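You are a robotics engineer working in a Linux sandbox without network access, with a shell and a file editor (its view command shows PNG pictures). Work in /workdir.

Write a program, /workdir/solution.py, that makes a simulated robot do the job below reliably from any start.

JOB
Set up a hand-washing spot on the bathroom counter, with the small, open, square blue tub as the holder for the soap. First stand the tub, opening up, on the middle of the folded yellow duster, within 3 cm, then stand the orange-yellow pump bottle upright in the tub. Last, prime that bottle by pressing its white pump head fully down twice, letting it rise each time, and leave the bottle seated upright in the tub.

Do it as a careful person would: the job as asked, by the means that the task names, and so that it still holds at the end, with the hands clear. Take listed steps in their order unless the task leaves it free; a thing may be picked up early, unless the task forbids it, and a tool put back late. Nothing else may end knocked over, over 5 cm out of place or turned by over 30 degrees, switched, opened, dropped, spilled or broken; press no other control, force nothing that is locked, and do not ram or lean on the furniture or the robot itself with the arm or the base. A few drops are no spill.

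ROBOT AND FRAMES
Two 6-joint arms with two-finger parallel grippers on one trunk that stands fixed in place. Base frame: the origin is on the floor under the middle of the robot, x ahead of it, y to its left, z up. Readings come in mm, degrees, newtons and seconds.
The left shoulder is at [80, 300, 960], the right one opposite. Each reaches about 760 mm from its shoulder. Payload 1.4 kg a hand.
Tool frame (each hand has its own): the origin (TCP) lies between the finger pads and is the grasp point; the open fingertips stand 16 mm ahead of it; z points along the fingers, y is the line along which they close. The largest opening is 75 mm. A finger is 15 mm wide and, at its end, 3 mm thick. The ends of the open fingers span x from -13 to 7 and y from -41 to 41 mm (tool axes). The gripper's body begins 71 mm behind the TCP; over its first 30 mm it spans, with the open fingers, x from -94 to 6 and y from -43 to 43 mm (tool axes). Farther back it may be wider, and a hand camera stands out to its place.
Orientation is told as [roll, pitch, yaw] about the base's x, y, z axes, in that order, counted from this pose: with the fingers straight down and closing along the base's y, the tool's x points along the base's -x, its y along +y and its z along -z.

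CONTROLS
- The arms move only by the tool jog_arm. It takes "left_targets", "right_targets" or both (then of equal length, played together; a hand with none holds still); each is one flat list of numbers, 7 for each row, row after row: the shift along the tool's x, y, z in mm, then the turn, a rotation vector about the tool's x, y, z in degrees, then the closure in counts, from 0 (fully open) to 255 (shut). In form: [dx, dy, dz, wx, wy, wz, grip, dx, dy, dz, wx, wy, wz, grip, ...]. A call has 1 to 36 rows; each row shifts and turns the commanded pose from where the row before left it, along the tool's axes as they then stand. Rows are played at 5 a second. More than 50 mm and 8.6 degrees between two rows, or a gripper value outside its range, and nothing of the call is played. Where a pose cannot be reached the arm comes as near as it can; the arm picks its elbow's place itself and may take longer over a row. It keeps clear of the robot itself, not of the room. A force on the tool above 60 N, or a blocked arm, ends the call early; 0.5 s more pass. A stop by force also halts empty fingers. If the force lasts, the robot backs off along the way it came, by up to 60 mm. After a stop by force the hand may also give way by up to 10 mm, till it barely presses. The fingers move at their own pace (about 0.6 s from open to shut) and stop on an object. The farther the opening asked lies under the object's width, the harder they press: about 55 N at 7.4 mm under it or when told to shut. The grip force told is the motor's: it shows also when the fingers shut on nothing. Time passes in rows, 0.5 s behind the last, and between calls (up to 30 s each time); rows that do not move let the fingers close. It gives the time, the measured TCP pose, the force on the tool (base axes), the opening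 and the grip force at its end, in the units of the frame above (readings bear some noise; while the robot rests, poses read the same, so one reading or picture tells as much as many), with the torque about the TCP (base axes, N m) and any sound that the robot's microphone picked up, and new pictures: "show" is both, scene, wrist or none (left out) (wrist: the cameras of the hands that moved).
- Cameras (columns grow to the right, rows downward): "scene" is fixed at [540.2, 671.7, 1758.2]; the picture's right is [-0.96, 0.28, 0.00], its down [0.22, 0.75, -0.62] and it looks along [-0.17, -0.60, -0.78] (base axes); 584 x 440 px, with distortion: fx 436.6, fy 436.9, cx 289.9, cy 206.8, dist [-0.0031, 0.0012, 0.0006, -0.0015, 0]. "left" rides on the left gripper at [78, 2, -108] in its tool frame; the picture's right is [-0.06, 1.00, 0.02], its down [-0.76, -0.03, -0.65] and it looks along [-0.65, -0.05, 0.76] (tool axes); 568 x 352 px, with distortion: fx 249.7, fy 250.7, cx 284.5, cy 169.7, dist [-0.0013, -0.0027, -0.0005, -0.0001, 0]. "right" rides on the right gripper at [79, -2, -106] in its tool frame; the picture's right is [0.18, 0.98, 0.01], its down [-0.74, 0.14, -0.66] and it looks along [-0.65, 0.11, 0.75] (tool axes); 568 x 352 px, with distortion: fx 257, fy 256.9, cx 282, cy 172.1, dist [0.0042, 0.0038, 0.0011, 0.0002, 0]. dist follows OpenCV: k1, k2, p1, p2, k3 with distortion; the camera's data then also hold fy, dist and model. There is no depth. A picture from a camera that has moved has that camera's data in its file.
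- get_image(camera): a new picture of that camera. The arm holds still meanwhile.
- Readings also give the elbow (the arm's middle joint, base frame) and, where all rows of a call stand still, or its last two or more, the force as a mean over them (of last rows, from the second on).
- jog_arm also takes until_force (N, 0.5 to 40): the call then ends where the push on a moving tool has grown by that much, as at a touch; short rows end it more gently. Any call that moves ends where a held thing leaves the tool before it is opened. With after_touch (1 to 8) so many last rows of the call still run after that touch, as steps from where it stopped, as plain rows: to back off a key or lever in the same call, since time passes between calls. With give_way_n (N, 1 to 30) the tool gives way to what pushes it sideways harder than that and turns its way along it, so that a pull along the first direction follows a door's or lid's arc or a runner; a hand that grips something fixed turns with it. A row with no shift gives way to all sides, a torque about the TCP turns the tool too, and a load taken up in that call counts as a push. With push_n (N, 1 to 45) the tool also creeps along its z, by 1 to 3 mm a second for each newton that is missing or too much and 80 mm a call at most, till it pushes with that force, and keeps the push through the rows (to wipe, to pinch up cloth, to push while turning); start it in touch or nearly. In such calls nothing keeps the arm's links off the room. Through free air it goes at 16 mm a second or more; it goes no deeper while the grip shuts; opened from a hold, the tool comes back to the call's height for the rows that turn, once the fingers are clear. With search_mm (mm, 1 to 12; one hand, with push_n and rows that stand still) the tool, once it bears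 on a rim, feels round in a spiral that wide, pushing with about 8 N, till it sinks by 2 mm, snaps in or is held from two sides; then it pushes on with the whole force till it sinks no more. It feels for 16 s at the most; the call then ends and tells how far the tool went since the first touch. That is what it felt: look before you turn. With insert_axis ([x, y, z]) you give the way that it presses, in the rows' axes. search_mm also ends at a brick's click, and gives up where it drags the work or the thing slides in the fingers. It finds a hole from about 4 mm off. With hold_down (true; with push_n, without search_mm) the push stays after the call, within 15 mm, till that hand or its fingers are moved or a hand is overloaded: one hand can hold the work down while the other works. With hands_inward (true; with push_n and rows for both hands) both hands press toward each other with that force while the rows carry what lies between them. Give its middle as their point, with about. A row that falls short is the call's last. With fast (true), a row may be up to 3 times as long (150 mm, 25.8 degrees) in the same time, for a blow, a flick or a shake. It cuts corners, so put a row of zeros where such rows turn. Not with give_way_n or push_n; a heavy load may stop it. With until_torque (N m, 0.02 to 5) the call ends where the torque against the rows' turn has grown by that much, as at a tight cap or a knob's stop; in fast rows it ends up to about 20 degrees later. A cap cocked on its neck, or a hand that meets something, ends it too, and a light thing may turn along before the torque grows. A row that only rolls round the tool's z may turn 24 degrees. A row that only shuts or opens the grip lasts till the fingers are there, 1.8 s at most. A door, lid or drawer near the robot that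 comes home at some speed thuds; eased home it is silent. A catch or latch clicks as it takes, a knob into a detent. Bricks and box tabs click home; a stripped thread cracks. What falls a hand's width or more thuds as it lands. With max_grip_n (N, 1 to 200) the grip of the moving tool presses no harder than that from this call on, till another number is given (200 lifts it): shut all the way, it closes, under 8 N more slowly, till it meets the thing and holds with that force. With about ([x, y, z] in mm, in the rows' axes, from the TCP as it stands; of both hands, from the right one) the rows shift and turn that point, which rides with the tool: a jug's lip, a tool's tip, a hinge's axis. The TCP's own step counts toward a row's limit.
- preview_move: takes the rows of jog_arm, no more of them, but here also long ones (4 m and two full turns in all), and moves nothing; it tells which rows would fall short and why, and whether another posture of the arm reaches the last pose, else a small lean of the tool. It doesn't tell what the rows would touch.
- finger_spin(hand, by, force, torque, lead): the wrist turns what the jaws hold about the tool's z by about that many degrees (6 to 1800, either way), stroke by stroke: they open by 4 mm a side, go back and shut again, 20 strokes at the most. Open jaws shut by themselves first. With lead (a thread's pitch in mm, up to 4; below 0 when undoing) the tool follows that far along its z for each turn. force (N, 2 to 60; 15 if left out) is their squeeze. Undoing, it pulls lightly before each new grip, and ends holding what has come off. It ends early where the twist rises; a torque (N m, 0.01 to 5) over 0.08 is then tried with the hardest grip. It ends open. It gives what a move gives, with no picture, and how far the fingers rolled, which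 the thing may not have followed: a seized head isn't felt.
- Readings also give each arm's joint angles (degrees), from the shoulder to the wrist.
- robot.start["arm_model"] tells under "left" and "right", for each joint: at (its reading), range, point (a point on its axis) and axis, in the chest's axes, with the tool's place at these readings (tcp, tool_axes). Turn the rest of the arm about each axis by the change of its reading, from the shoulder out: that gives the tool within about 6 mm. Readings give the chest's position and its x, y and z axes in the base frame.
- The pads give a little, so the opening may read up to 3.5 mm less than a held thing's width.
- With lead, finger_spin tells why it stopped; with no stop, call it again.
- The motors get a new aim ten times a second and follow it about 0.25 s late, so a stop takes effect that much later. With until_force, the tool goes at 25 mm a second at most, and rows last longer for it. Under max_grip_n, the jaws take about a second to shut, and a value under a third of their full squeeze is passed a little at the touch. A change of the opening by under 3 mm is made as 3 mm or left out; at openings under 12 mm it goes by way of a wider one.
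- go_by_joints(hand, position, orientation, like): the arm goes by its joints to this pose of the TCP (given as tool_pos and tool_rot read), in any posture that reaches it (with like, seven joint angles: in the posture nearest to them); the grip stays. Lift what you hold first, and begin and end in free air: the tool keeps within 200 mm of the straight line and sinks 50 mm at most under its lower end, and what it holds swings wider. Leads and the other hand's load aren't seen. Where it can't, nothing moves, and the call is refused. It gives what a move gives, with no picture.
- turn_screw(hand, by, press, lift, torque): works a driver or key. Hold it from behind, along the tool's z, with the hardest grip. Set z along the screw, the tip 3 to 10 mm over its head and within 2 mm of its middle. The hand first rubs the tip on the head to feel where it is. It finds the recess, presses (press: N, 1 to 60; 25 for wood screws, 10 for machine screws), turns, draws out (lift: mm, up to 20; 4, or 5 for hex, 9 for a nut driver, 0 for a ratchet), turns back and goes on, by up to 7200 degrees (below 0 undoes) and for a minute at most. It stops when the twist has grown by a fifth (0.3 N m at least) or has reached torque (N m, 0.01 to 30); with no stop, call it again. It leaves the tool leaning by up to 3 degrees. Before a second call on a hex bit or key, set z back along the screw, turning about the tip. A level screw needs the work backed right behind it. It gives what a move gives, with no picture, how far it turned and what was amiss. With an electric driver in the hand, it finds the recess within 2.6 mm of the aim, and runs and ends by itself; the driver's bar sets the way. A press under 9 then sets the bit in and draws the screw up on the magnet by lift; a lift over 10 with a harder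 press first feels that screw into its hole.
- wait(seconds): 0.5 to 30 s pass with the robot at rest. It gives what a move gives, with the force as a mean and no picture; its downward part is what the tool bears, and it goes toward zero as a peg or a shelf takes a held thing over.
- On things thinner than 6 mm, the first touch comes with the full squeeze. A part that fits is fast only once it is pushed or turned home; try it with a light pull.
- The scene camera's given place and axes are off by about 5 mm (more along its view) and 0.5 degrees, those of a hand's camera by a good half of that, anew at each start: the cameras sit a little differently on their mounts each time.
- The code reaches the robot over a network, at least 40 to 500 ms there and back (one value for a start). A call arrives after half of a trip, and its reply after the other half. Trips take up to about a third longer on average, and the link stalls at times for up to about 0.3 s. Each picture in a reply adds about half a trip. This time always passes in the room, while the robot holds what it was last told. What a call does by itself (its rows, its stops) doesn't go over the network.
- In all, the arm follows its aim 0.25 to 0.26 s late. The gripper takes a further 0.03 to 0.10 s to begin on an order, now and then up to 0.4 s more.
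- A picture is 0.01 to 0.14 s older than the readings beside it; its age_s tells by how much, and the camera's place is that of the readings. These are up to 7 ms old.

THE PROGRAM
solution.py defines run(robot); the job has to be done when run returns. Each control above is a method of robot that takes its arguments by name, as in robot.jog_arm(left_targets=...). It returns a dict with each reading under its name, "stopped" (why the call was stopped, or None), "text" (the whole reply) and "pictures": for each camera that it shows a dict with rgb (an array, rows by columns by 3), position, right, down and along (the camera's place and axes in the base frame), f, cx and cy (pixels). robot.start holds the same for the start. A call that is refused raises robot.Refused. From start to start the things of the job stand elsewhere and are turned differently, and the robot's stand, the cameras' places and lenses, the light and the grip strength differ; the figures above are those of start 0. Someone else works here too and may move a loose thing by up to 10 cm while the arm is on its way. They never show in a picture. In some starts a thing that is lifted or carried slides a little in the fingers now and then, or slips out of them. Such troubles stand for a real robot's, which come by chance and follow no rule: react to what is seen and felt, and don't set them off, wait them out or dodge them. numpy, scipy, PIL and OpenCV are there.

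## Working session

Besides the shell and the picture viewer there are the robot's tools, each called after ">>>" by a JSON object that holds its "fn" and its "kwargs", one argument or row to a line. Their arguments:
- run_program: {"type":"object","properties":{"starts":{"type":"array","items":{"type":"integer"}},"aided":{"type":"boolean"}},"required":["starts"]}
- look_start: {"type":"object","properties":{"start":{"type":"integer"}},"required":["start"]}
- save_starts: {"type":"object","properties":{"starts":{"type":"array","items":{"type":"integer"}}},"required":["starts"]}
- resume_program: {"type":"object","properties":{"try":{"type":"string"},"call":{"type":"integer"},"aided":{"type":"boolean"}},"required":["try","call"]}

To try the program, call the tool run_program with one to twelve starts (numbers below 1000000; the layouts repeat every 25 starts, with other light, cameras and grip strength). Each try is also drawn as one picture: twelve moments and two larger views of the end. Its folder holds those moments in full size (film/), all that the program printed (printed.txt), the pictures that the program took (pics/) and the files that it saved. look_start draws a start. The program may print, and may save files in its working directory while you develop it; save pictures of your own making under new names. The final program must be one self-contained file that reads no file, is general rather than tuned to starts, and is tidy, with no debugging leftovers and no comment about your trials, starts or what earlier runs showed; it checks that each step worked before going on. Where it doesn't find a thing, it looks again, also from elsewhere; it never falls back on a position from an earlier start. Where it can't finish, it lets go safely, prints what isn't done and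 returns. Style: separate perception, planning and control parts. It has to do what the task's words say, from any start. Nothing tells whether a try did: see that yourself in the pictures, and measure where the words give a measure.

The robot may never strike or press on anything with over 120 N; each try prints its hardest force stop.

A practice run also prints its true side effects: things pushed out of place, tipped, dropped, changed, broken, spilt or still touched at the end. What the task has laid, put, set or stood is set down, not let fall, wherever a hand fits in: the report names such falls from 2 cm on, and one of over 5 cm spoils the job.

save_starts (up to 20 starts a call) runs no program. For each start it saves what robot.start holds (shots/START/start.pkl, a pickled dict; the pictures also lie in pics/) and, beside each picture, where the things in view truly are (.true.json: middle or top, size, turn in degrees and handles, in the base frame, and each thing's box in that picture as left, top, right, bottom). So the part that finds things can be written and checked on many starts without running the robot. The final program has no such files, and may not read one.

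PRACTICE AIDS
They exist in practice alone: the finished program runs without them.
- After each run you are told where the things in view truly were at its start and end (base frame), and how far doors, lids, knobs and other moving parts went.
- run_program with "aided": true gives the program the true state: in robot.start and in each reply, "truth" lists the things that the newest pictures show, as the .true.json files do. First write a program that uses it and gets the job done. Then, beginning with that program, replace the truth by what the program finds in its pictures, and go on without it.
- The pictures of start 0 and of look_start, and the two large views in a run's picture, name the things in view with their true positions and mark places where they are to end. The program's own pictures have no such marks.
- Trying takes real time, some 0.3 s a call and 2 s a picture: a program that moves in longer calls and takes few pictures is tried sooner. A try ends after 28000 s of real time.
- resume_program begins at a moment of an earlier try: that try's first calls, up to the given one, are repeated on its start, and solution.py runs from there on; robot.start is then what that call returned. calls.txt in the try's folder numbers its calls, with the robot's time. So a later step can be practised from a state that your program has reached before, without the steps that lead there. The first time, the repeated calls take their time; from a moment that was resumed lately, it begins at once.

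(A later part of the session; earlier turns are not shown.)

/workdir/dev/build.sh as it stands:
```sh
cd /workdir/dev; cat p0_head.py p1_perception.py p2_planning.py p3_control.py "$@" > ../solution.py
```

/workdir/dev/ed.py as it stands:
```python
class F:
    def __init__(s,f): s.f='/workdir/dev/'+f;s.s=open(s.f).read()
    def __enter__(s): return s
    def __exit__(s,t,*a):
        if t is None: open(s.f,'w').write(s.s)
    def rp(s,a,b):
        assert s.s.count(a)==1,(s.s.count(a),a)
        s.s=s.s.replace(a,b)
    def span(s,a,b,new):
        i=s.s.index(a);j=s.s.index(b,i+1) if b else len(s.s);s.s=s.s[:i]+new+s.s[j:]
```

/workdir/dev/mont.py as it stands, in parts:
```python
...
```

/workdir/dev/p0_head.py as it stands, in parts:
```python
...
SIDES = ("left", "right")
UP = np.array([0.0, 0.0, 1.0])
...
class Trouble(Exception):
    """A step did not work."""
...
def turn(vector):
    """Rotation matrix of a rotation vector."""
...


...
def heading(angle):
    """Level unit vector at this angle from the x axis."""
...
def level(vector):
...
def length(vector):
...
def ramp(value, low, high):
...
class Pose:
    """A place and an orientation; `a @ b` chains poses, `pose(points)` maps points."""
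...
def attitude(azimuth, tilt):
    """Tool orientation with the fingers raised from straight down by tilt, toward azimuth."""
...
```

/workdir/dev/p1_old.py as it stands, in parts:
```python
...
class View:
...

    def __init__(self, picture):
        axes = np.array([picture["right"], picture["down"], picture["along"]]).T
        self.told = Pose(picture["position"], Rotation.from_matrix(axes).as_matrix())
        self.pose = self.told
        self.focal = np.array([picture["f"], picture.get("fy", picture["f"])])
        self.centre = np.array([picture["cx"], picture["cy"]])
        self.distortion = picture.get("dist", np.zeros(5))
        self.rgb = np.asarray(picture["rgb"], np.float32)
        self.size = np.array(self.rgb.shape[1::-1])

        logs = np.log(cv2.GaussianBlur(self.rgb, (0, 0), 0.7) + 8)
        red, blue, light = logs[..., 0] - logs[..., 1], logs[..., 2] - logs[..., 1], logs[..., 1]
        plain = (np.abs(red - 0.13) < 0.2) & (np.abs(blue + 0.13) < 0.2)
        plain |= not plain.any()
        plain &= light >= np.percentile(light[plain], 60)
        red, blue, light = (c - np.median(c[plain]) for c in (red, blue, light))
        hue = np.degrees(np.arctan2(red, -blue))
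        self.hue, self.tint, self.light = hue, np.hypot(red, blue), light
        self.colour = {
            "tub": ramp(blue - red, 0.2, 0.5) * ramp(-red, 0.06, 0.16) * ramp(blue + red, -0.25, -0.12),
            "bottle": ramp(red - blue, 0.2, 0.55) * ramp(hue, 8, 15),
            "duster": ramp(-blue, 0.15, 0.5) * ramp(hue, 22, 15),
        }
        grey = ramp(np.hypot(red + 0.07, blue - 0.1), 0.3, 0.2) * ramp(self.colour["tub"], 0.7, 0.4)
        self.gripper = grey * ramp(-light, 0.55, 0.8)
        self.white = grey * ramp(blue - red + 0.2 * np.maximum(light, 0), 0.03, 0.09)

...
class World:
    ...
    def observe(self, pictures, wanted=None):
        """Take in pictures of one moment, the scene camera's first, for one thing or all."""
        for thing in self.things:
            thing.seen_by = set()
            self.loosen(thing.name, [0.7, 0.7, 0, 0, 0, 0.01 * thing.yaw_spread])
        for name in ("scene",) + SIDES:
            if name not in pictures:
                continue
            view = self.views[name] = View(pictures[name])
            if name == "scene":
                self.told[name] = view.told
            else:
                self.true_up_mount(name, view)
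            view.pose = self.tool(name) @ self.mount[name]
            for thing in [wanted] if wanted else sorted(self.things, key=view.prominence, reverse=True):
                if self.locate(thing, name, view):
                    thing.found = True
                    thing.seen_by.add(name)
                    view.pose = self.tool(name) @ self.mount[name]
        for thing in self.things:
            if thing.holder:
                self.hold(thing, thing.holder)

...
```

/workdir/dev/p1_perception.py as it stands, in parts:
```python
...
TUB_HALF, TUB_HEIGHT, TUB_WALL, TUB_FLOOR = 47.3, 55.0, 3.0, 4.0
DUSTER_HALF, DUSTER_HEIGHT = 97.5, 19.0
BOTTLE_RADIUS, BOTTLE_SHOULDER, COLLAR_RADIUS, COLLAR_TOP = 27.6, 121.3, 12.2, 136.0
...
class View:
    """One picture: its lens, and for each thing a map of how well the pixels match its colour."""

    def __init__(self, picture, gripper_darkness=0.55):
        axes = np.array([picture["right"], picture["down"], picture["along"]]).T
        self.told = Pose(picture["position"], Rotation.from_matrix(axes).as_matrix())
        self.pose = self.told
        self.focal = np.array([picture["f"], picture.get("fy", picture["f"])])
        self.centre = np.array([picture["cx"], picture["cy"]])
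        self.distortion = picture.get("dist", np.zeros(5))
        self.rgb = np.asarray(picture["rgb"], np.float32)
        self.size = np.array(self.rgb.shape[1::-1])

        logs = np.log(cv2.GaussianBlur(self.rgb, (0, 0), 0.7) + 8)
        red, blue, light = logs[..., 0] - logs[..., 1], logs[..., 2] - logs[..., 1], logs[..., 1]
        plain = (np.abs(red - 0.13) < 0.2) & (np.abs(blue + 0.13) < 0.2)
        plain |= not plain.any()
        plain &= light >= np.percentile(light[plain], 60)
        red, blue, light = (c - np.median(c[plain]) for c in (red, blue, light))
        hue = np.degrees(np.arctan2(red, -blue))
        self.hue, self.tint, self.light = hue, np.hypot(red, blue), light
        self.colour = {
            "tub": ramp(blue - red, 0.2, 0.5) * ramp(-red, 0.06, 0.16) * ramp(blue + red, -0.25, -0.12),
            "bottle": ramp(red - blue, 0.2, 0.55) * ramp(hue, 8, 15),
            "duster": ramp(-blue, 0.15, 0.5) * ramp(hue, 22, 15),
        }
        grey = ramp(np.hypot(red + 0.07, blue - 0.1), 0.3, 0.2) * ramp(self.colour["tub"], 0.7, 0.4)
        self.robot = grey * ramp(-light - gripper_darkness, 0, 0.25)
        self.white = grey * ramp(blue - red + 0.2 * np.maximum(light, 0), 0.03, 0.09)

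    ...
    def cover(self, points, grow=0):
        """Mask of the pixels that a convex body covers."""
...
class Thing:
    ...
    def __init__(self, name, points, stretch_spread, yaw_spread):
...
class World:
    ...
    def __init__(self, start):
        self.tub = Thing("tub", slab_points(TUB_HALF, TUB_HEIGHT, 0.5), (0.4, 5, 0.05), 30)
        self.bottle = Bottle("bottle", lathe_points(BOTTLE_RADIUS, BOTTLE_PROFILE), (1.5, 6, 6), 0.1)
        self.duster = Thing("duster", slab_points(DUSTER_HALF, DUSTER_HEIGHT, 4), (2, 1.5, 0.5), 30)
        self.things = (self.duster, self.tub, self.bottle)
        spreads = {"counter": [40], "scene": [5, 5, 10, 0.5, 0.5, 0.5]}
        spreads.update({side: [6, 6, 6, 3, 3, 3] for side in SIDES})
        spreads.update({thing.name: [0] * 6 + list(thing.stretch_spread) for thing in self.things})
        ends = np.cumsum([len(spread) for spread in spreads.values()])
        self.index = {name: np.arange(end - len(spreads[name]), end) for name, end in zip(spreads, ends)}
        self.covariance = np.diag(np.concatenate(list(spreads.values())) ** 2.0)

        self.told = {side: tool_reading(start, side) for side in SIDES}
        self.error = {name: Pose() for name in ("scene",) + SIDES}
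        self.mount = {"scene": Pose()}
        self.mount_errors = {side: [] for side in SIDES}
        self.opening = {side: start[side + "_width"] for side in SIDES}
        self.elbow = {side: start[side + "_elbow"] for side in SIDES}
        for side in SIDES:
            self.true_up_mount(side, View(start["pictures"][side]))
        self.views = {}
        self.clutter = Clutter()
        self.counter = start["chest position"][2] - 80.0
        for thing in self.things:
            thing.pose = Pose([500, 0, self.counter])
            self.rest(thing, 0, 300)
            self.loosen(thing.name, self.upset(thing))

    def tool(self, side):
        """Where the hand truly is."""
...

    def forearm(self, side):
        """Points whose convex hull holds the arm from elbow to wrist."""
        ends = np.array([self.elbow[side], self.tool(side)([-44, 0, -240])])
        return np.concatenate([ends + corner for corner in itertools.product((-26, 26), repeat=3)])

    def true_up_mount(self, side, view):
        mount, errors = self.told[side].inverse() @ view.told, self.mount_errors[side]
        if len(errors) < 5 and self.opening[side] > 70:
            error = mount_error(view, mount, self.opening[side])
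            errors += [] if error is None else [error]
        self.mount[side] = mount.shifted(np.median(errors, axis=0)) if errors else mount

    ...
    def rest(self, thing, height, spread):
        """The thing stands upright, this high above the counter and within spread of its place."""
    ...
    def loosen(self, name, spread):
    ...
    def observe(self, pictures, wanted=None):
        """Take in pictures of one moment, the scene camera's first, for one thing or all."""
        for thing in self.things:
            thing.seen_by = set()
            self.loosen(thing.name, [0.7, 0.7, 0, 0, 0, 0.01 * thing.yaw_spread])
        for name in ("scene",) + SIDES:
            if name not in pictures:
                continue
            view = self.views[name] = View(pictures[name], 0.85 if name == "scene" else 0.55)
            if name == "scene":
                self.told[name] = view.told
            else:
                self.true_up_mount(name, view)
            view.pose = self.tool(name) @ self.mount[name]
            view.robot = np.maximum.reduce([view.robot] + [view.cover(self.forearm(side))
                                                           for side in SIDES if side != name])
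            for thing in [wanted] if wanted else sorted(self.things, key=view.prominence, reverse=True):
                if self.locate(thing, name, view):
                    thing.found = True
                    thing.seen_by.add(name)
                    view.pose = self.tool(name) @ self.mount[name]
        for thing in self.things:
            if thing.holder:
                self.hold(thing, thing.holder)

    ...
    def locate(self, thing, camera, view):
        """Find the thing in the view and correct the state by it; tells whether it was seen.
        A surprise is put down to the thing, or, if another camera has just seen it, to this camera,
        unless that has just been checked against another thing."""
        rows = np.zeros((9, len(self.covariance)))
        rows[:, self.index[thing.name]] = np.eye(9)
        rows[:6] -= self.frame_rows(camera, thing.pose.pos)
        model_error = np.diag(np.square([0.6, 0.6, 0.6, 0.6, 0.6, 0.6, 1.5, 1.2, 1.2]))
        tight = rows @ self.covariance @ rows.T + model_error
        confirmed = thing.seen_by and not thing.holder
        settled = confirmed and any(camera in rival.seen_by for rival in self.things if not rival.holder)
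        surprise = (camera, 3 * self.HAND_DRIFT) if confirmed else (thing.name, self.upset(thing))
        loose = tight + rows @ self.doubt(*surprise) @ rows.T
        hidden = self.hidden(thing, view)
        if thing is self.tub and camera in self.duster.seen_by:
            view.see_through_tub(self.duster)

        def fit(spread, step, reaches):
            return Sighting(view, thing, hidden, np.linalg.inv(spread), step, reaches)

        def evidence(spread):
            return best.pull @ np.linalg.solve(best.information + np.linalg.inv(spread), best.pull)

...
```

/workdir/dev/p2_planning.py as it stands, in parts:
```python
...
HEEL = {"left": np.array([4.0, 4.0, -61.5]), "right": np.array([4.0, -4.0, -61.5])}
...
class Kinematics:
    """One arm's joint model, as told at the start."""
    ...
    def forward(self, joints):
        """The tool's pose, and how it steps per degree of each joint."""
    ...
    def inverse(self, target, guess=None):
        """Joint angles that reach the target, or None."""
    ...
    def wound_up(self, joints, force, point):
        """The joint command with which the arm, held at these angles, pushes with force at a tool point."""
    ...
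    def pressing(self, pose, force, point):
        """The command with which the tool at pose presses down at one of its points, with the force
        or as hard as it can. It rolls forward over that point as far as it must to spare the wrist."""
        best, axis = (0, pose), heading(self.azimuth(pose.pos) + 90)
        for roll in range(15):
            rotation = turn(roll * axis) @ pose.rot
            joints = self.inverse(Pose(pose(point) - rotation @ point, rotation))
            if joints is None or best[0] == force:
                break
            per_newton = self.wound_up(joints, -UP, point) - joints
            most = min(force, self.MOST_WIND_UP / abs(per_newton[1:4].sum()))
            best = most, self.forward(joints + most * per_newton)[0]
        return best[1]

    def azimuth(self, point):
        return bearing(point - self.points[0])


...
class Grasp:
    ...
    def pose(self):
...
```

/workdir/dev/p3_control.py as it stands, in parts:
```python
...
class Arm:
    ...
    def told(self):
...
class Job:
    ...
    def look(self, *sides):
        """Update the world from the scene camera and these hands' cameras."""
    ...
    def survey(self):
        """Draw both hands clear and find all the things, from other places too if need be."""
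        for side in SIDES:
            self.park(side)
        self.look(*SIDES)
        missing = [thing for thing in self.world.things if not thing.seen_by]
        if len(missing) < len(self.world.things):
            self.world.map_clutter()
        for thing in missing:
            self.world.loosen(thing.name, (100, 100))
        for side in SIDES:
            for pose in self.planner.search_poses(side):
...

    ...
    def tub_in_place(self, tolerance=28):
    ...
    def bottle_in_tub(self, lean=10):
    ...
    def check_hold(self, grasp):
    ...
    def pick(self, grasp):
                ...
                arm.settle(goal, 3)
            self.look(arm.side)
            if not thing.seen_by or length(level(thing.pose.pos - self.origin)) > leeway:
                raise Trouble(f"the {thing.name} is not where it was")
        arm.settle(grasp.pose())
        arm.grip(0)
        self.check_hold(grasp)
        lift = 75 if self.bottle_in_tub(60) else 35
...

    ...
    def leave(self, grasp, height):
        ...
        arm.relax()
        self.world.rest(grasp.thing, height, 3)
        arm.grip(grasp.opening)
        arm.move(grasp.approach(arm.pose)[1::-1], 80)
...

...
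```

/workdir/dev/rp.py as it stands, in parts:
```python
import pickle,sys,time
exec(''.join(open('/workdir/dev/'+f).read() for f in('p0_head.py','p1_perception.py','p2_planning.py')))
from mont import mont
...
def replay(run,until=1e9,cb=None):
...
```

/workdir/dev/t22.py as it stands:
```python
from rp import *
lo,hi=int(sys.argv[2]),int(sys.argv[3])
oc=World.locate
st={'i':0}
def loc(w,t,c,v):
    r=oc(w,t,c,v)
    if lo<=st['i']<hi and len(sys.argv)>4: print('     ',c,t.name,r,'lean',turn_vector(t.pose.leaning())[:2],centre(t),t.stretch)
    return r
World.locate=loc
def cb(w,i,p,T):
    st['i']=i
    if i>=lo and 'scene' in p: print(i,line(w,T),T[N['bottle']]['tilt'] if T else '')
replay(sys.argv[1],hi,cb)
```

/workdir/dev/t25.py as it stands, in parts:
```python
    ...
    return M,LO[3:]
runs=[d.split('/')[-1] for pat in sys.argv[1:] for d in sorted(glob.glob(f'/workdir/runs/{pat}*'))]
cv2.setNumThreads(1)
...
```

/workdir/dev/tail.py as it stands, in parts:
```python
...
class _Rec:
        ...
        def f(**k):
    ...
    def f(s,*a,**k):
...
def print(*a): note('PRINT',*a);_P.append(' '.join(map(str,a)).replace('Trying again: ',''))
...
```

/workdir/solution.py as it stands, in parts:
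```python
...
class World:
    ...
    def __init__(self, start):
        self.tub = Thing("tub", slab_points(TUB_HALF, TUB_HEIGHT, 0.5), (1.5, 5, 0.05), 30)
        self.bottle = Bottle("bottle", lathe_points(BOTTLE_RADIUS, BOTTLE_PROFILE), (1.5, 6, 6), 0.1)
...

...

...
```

```bash
cd /workdir/dev && export OMP_NUM_THREADS=1
sed -i 's/TUB_HEIGHT, 0.5), (0.4, 5, 0.05)/TUB_HEIGHT, 0.5), (1.5, 5, 0.05)/' p1_perception.py; python t25.py 016 017
sed -i 's/TUB_HEIGHT, 0.5), (1.5, 5, 0.05)/TUB_HEIGHT, 2.5), (1.5, 5, 0.05)/' p1_perception.py; python t25.py 016 017
python t23.py tub 017_start34:185:scene 017_start34:185:left 016_start30:201:scene 017_start38:54:scene 017_start38:57:right 017_start38:61:right 017_start52:66:scene 017_start52:66:left 017_start52:66:right 017_start38:29:scene 017_start38:29:left 017_start38:29:right
```

```text
t-d        mean 2.13 11@17_34:185 8@16_30:201 8@16_35:245 8@17_61:221
heldt      mean 3.76 16@17_33:35 11@17_38:29 9@17_52:66 7@16_35:69
heldtlean  mean 0.74 3@17_38:29 3@17_52:66 2@17_38:34 2@17_38:39
b-t        mean 2.08 8@16_35:161 8@16_35:245 7@16_35:171 7@16_35:166
blean      mean 0.74 6@17_38:71 5@16_35:157 1@17_39:94 1@16_61:93
abs        mean 6.64 24@17_52:62 23@17_52:54 23@17_52:58 18@17_38:29
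unseen     mean 0.03 1@17_61:98 1@17_33:64 1@16_61:89 1@16_35:157
{'b': 7, 'l': 4, 'r': 4, 't': 13}
t-d        mean 2.14 11@17_34:185 9@16_30:201 8@16_35:245 7@17_61:221
heldt      mean 4.00 11@17_52:70 11@17_38:29 10@17_52:74 9@17_52:66
heldtlean  mean 0.84 6@17_38:39 3@17_38:29 2@17_52:66 2@17_38:34
b-t        mean 2.11 8@16_35:161 8@16_35:171 8@16_35:245 7@16_35:166
blean      mean 0.66 6@17_38:71 4@16_35:157 1@16_61:93 1@16_31:110
abs        mean 6.73 17@17_34:5 16@17_61:221 15@17_34:5 15@16_35:171
unseen     mean 0.03 1@17_61:98 1@17_33:64 1@16_61:89 1@16_35:157
{'b': 5, 'l': 3, 'r': 4, 't': 13}
```

View /workdir/v/m.png

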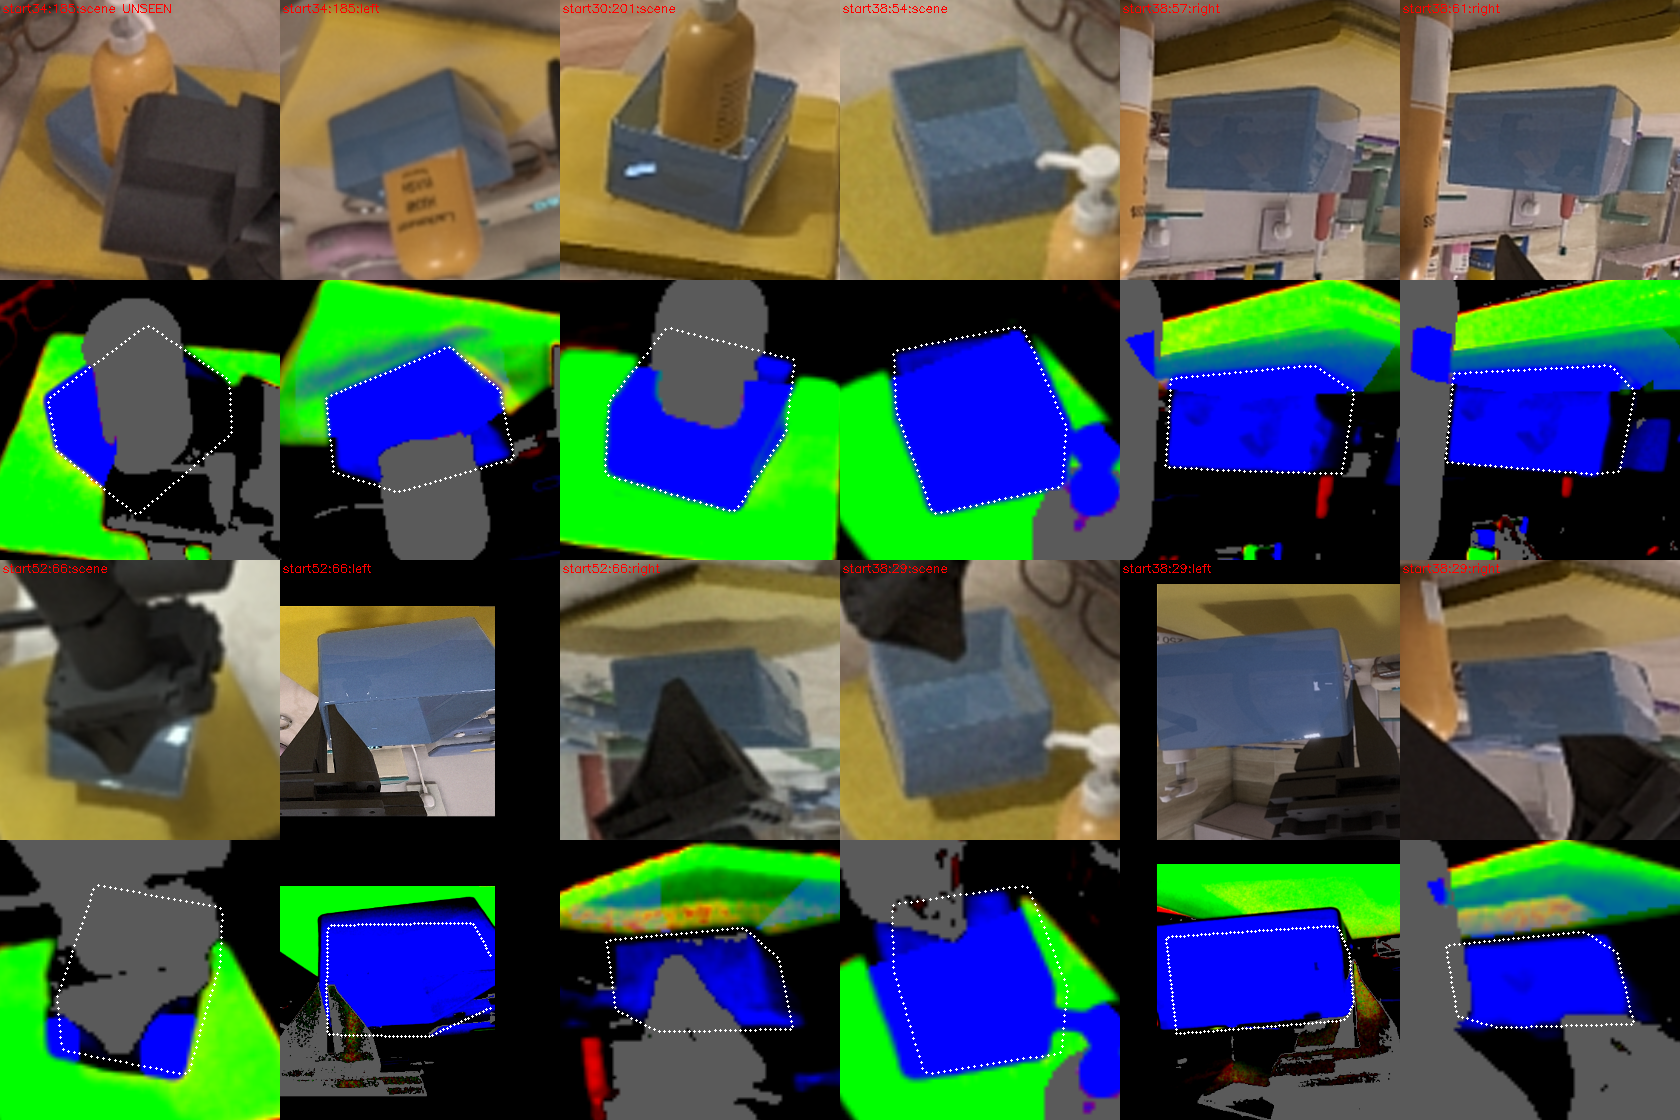

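```bash
cd /workdir/dev && export OMP_NUM_THREADS=1; python - <<'E'
from ed import F
with F('p1_perception.py') as f:
    f.rp('def __init__(self, picture, gripper_darkness=0.55):','def __init__(self, picture):')
    f.rp('ramp(-light - gripper_darkness, 0, 0.25)','ramp(-light, 0.55, 0.8)')
    f.span('''    def forearm(self, side):''','''    def true_up_mount(self''','''    def mask_arms(self, view):
        """In the scene view, the robot is the forearms and whatever is dark about the hands."""
        box = np.array(list(itertools.product((-1, 1), repeat=3)))
        hands = [self.tool(side)(box * [115, 70, 160] - [0, 0, 135]) for side in SIDES]
        forearms = [np.r_[self.elbow[side] + 26 * box, self.tool(side)([-44, 0, -240]) + 26 * box]
                    for side in SIDES]
        view.robot = np.maximum.reduce([view.robot * view.cover(hand) for hand in hands]
                                       + [view.cover(forearm) for forearm in forearms])

''')
    f.span('''            view = self.views[name] = View(''','''            for thing in [wanted]''','''            view = self.views[name] = View(pictures[name])
            if name == "scene":
                self.told[name] = view.told
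            else:
                self.true_up_mount(name, view)
            view.pose = self.tool(name) @ self.mount[name]
            if name == "scene":
                self.mask_arms(view)
''')
    f.rp('''if thing is self.tub and camera in self.duster.seen_by:''','''if thing is self.tub and camera == "scene" and self.duster.seen_by:''')
    f.rp('confirmed = thing.seen_by and not thing.holder','confirmed = thing.seen_by and camera != thing.holder')
E
python t25.py 016 017
sed -i 's/TUB_HEIGHT, 2.5), (1.5, 5, 0.05)/TUB_HEIGHT, 1.5), (1.5, 5, 0.05)/' p1_perception.py; python t25.py 016 017; python t25.py 012 013
```

```text
t-d        mean 2.54 10@16_10:184 9@16_30:201 9@16_35:245 8@17_34:185
heldt      mean 3.23 16@17_33:35 7@16_35:69 7@16_10:66 7@16_35:108
heldtlean  mean 0.66 3@17_33:35 2@17_38:29 2@17_51:74 1@17_51:78
b-t        mean 2.72 11@16_35:161 10@16_35:166 10@16_35:171 8@16_35:245
blean      mean 0.70 6@17_38:71 2@16_35:171 2@16_35:166 1@16_31:110
abs        mean 6.74 17@17_34:5 16@17_61:225 16@17_33:25 16@17_33:35
unseen     mean 0.03 1@17_61:98 1@17_33:64 1@16_61:89 1@16_35:157
{'b': 2, 'l': 4, 'r': 3, 't': 6}
t-d        mean 2.55 9@16_10:184 9@16_30:201 9@17_61:269 9@16_35:245
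heldt      mean 2.85 7@16_35:69 7@16_35:108 7@16_10:66 6@16_35:65
heldtlean  mean 0.56 2@17_38:29 2@17_51:74 1@17_38:34 1@17_51:78
b-t        mean 2.66 11@16_35:161 10@16_35:171 10@16_35:166 9@17_37:213
blean      mean 0.70 6@17_38:71 2@16_35:171 2@16_35:157 1@16_35:166
abs        mean 6.64 17@17_34:5 16@17_33:25 16@17_34:5 16@17_37:213
unseen     mean 0.03 1@17_61:98 1@17_33:64 1@16_61:89 1@16_35:157
{'b': 2, 'l': 3, 'r': 5, 't': 5}
t-d        mean 2.47 10@12_4:140 8@13_27:200 8@13_9:196 8@12_8:133
heldt      mean 1.80 6@13_10:25 3@13_26:72 3@13_27:62 3@12_0:74
heldtlean  mean 0.37 2@13_10:25 1@12_7:30 1@13_13:24 1@12_7:26
b-t        mean 1.49 6@13_27:200 5@13_9:196 3@12_4:140 3@13_26:110
blean      mean 0.53 1@13_26:114 1@13_27:103 1@13_27:99 1@13_13:79
abs        mean 5.86 24@12_0:44 18@13_9:196 14@13_26:196 14@12_0:60
unseen     mean 0.04 1@13_27:93 1@13_27:90 1@13_27:86 1@13_26:97
{'l': 1, 't': 2}
```

```bash
cd /workdir/dev && export OMP_NUM_THREADS=1; for r in "016_start10 124 184" "016_start30 125 201" "017_start61 221 269"; do python t22.py $r 1 | grep -v "left bottle" | tail -11 | cut -c1-120; done; python t23.py tub 016_start10:184:scene 016_start10:184:left 016_start10:184:right 016_start30:201:scene 016_start30:201:left 016_start30:201:right 016_start35:161:scene 016_start35:161:right 017_start37:213:scene 017_start37:213:left 017_start61:269:scene 017_start61:269:left
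```

```text
126 z873 | d rs  l0 e[-2 -1 -2] | t rs  l2 e[-3 -7  1] | b lrs l2 e[-3 -3 -1] 1
      scene duster True lean [-0.1  0. ] [534.5 174.6 881.6] [-0.3  2.5  0.1]
      scene bottle True lean [1.7 1.4] [531.9 169.7 961. ] [ -0.3  -1.8 -10. ]
      scene tub True lean [ 0.8 -1.9] [532.7 169.8 918.8] [-1.6  5.4 -0. ]
      left duster True lean [-0.1  0. ] [534.3 174.2 882. ] [-0.4  2.6  0.1]
      left tub False lean [ 0.8 -1.9] [532.4 169.5 919.1] [-1.6  5.4 -0. ]
      right duster True lean [-0.1  0.1] [534.6 173.8 882.3] [-0.4  2.6  0.1]
      right bottle True lean [2. 2.] [531.6 170.1 960.8] [-0.4 -1.8 -9.8]
      right tub True lean [ 0.8 -1.9] [532.  169.6 919.3] [-1.7  5.4 -0. ]
184 z873 | d lrs l0 e[-1 -1 -2] | t rs  l2 e[ -3 -10   4] | b lrs l3 e[-2 -3  1] 0
      right bottle True lean [1.4 1. ] [441.2 266.1 968.3] [ 0.7  1.1 12.3]
132 z878 | d lrs l0 e[-3  1  1] | t lrs l1 e[-4 -1  4] | b lrs l2 e[-5  0  2] 2
      scene duster True lean [-0.2  0.1] [435.3 275.1 887. ] [ 1.8 -0.4  0. ]
      scene bottle True lean [1.4 1.7] [443.1 264.5 967. ] [ 0.8 -0.9 10.2]
      scene tub True lean [ 0.7 -1.1] [443.1 267.  924.8] [-1.5 -5.7 -0. ]
      left duster True lean [-0.2  0.1] [435.4 275.1 887. ] [ 1.8 -0.3  0. ]
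      left tub False lean [ 0.7 -1.1] [443.3 267.  924.8] [-1.5 -5.7 -0. ]
      right tub True lean [ 0.7 -1.1] [443.3 267.3 924.8] [-1.5 -5.7 -0. ]
      right duster True lean [-0.2  0.1] [435.8 275.4 887.1] [ 1.8 -0.4  0. ]
      right bottle True lean [1.1 1.6] [443.  264.8 966.8] [ 0.9 -1.2 10.2]
201 z877 | d lrs l0 e[-2  2  1] | t rs  l1 e[-2 -7  7] | b lrs l2 e[-4 -2  5] 0
      right bottle True lean [0.2 0.8] [551.9 278.9 969. ] [-0.6 -4.2  9. ]
225 z879 | d lrs l0 e[-4 -1  3] | t rs  l1 e[-7 -9  9] | b lrs l1 e[-5 -3  7] 0
      scene duster True lean [-0.1  0.2] [568.6 281.3 889.1] [-0.8 -1.1  0. ]
      scene bottle True lean [0.3 1.2] [551.5 279.3 968.5] [-0.6 -4.1  8.5]
      scene tub True lean [ 0.7 -0.6] [553.3 274.2 927.1] [-3.  -5.3  0. ]
      left duster False lean [-0.1  0.2] [568.5 281.2 889.2] [-0.8 -1.1  0. ]
      left tub False lean [ 0.7 -0.6] [553.3 274.2 927.1] [-3.  -5.3  0. ]
      right tub True lean [ 0.8 -0.6] [553.  274.2 927. ] [-3.  -5.3  0. ]
      right duster True lean [-0.1  0.2] [568.7 281.4 889.3] [-0.9 -1.1  0. ]
      right bottle True lean [0.2 1.1] [551.7 279.1 968.5] [-0.7 -4.1  8.5]
269 z879 | d rs  l0 e[-4 -1  3] | t rs  l1 e[-7 -9  9] | b rs  l1 e[-5 -3  7] 0
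```

View /workdir/v/m.png

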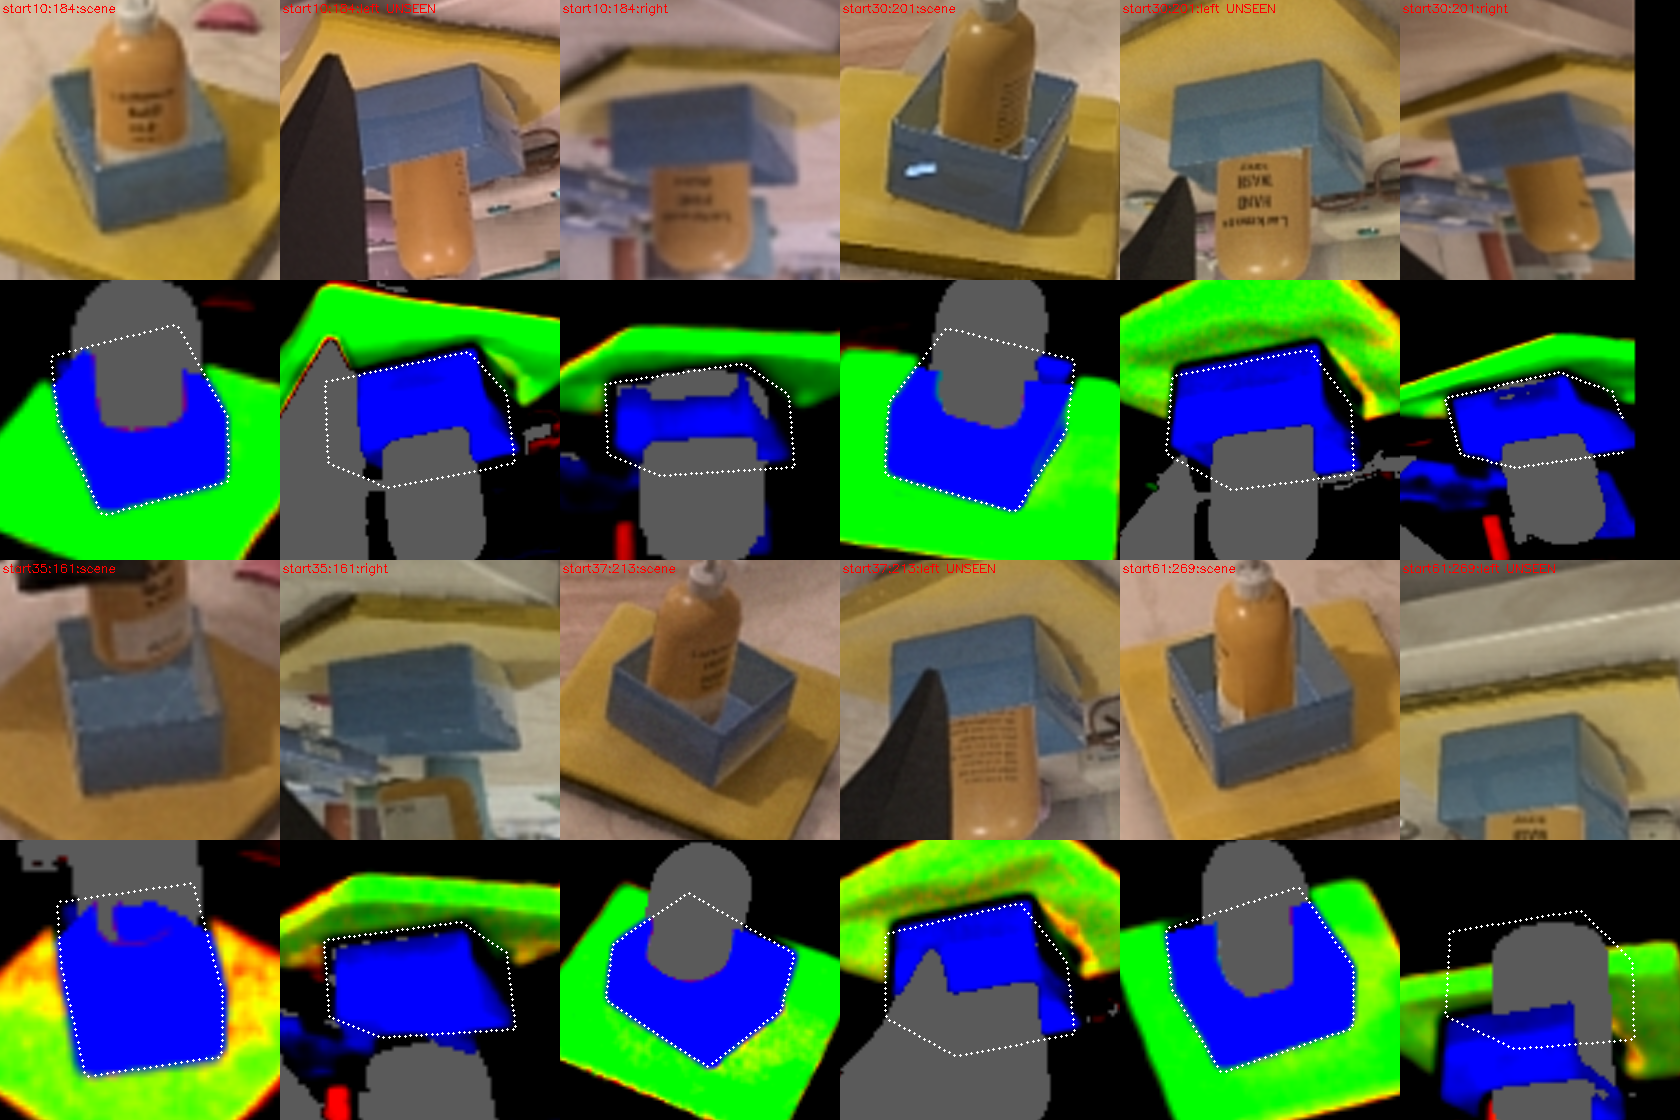

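```bash
cd /workdir/dev && export OMP_NUM_THREADS=1; cat > t26.py <<'E'
from rp import *
import glob
from multiprocessing import Pool
def one(run):
    o=[];hist=[]
    def cb(w,i,p,T):
        hist.append({t.name:set(t.seen_by) for t in w.things}|{'h':[t for t in w.things if t.holder]})
        for t in hist[-1]['h']:
            if not hist[-2]['h']: o.append(f"| {t.name[0]}{i} "+''.join('+' if t.holder in h[t.name] else '-' for h in hist[-4:]))
            if t.name=='bottle':
                tcp=t.in_hand.inverse();f=level(tcp.rot[:,2]);o.append(f'{-tcp.pos@f/length(f):.0f},{tcp.pos[2]:.0f}')
    replay(run,84 if run=='017_start38' else 1e9,cb=cb)
    return run+' '+' '.join(o)
runs=[d.split('/')[-1] for pat in sys.argv[1:] for d in sorted(glob.glob(f'/workdir/runs/{pat}*'))]
cv2.setNumThreads(1)
with Pool(2) as p:
    for l in p.imap(one,runs): print(l)
E
python t26.py 012 013 016 017; grep -B6 -A8 "!! stopped" /workdir/runs/011_start2/notes.txt | cut -c1-150 | grep -v see
```

```text
012_start0 | t21 ++++ | t64 ++++ | b104 ++++ -1,87 -0,87 -1,87
012_start4 | t23 ++++ | b56 ++++ 0,86 0,86
012_start7 | t22 ++++ | b61 ++++ 3,83 3,84 3,84
012_start8 | t20 ++++ | b58 ++++ 2,86 1,85
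013_start10 | t21 ++++
013_start11 | t23 ++++ | t57 ++++ | b89 ++++ -0,85 -1,85 -1,86
013_start12 | t23 ++++ | t63 ++++ | b107 ++++ -3,90 -3,90
013_start13 | t20 ++++ | b79 ++++ 5,84 4,84
013_start14 | t21 ++++ | t60 ++++ | b103 ++++ 0,88 -1,89
013_start26 | t25 ++++ | t63 ++++ | b106 ++++ -2,87 -2,87 -2,87
013_start27 | t21 ++++ | t58 ++++ | b99 ++++ -1,86 -2,85 -2,85
013_start9 | t22 ++++ | t57 ++++ | b95 ++++ -0,85 -0,85
016_start10 | t21 ++++ | t57 ++++ | b98 ++++ -0,87 -1,87 -1,87
016_start28 | t21 ++++ | t57 ++++ | b95 ++++ 1,83 1,84 1,84
016_start29 | t21 ++++ | b53 ++++ 2,88 2,88
016_start30 | t21 ++++ | t61 ++++ | b102 ++++ 1,85 1,86 -0,85
016_start31 | t29 ++++ | t68 ++++ | b110 +++- 0,85 1,86 1,87
016_start35 | t28 ++++ | t61 ++++ | t100 ++++ | b157 ++++ 2,81 1,82 0,84 1,84
016_start36 | t23 ++++ | t57 ++++ | b95 ++++ 2,83 3,82
016_start61 | t21 ++++ | t56 ++++ | b89 ++++ 1,85 1,85
017_start32 | t21 ++++ | b60 ++++ 1,86 2,86
017_start33 | t25 ++++ | b64 ++++ 2,85 1,85 1,86
017_start34 | t20 ++++ | t60 ++++ | b99 ++++ -1,86 -1,86
017_start37 | t30 ++++ | t67 ++++ | b123 ++++ -4,86 -5,86 -6,87
017_start38 | t25 ++++ | b71 +++- 33,85 32,83 33,83 32,84
017_start39 | t21 ++++ | t60 ++++ | b94 ++++ -0,87 -2,88
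017_start50 | t20 ++++ | t58 ++++ | b100 -+++ 2,85 3,84 2,84
017_start51 | t32 ++++ | t70 ++++ | b110 ++++ -1,87 -1,87
017_start52 | t22 ++++ | t62 ++++ | b105 ++++ 1,87 0,87
017_start61 | t21 ++++ | t56 ++++ | b98 ++++ -0,87 -1,86 -1,86
[94]   settle l [564.5 -60.3 959.5] lag [-1.6  0.8  4.1] f [-7.  5.  0.] w 75.0  t 91.2
[95]   grip l [565.8 -59.3 960.6] lag [-0.3  1.8  5.2] f [-3.3  2.5 -0.1] w 58.2 58.2 t 92.4
[96]   move l [567.9 -61.2 987.3] lag [ -4.6   2.9 -43.6] f [ 3.8 -2.5 -4.8] w 58.2  t 94.7
[98] put
[98]   route [[452.0, 252.0, 1088.0], [452.0, 252.0, 1058.0]]
[99] !! stopped stopped in row 7 (left hand): the held thing left the tool; the commanded pose is now the measured one
[99] TROUBLE in move the left hand stopped: stopped in row 7 (left hand): the held thing left the tool; the commanded pose is now the measured one
[99] PRINT Trying again: the left hand stopped: stopped in row 7 (left hand): the held thing left the tool; the commanded pose is now the measured one
[99] recover
[100]   grip l [ 528.8   59.4 1058.3] lag [0. 0. 0.] f [ 0.6  0.  -0.5] w 0.0 0.0 t 98.7
[101]   grip l [ 528.8   59.3 1058.3] lag [ 0.  -0.1  0. ] f [-1.5  0.2 -1.1] w 74.8 74.8 t 100.1
[102]   move l [ 426.3  106.4 1086.6] lag [ 2.1 -0.3  3.2] f [ 3.  -0.2  1.3] w 74.8  t 102.9
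[102] park
[102]   route [[336.0, 253.0, 1091.0], [245.0, 400.0, 1035.0]]
```

```bash
cd /workdir/dev && python - <<'E'
from ed import F
with F('p1_perception.py') as f:
    f.rp('DUSTER_HALF, DUSTER_HEIGHT = 97.5, 19.0','DUSTER_HALF, DUSTER_HEIGHT, DUSTER_GIVE = 97.5, 19.0, 3.0')
with F('p2_planning.py') as f:
    f.span('''        best, axis = (0, pose)''','''
    def azimuth(self''','''        options, axis = [(0, 0, pose)], heading(self.azimuth(pose.pos) + 90)
        for roll in range(-10, 15):
            rotation = turn(roll * axis) @ pose.rot
            joints = self.inverse(Pose(pose(point) - rotation @ point, rotation))
            if joints is not None:
                per_newton = self.wound_up(joints, -UP, point) - joints
                most = min(force, self.MOST_WIND_UP / abs(per_newton[1:4].sum()))
                options.append((most, -abs(roll), self.forward(joints + most * per_newton)[0]))
        return max(options, key=lambda option: option[:2])[2]
''')
with F('p3_control.py') as f:
    f.rp('''            if not thing.seen_by or length(level(thing.pose.pos - self.origin)) > leeway:
''','''            seen = arm.side in thing.seen_by if stage else thing.seen_by
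            if not seen or length(level(thing.pose.pos - self.origin)) > leeway:
''')
    f.rp('''        self.look(arm.side)
        self.check_hold(grasp)

''','''        self.look(arm.side)
        self.check_hold(grasp)
        if not grasp.wall and length(level(thing.in_hand.inverse().pos)) > 15:
            raise Trouble(f"the {thing.name} sits badly in the hand")

''')
    f.rp('''        self.world.rest(grasp.thing, height, 3)
''','''        self.world.rest(grasp.thing, max(0, height - DUSTER_GIVE), 3)
        if self.bottle_in_tub() and self.tub_in_place():
            self.world.rest(self.world.tub, DUSTER_HEIGHT - 2 * DUSTER_GIVE, 1)
''')
    f.rp('''        for thing in missing:
            self.world.loosen(thing.name, (100, 100))
''','''        for thing in missing:
            self.world.loosen(thing.name, (40, 40))
''')
E
sh build.sh tail.py; python - <<'E'
from rp import *
s=pickle.load(open('../shots/0/start.pkl','rb'));K=Kinematics(s,'left');R=attitude(0,36);t=time.time();K.pressing(Pose(np.array([565,300,1050])-R@HEEL['left'],R),30,HEEL['left']);print(time.time()-t)
E
```

```text
0.04558229446411133
```

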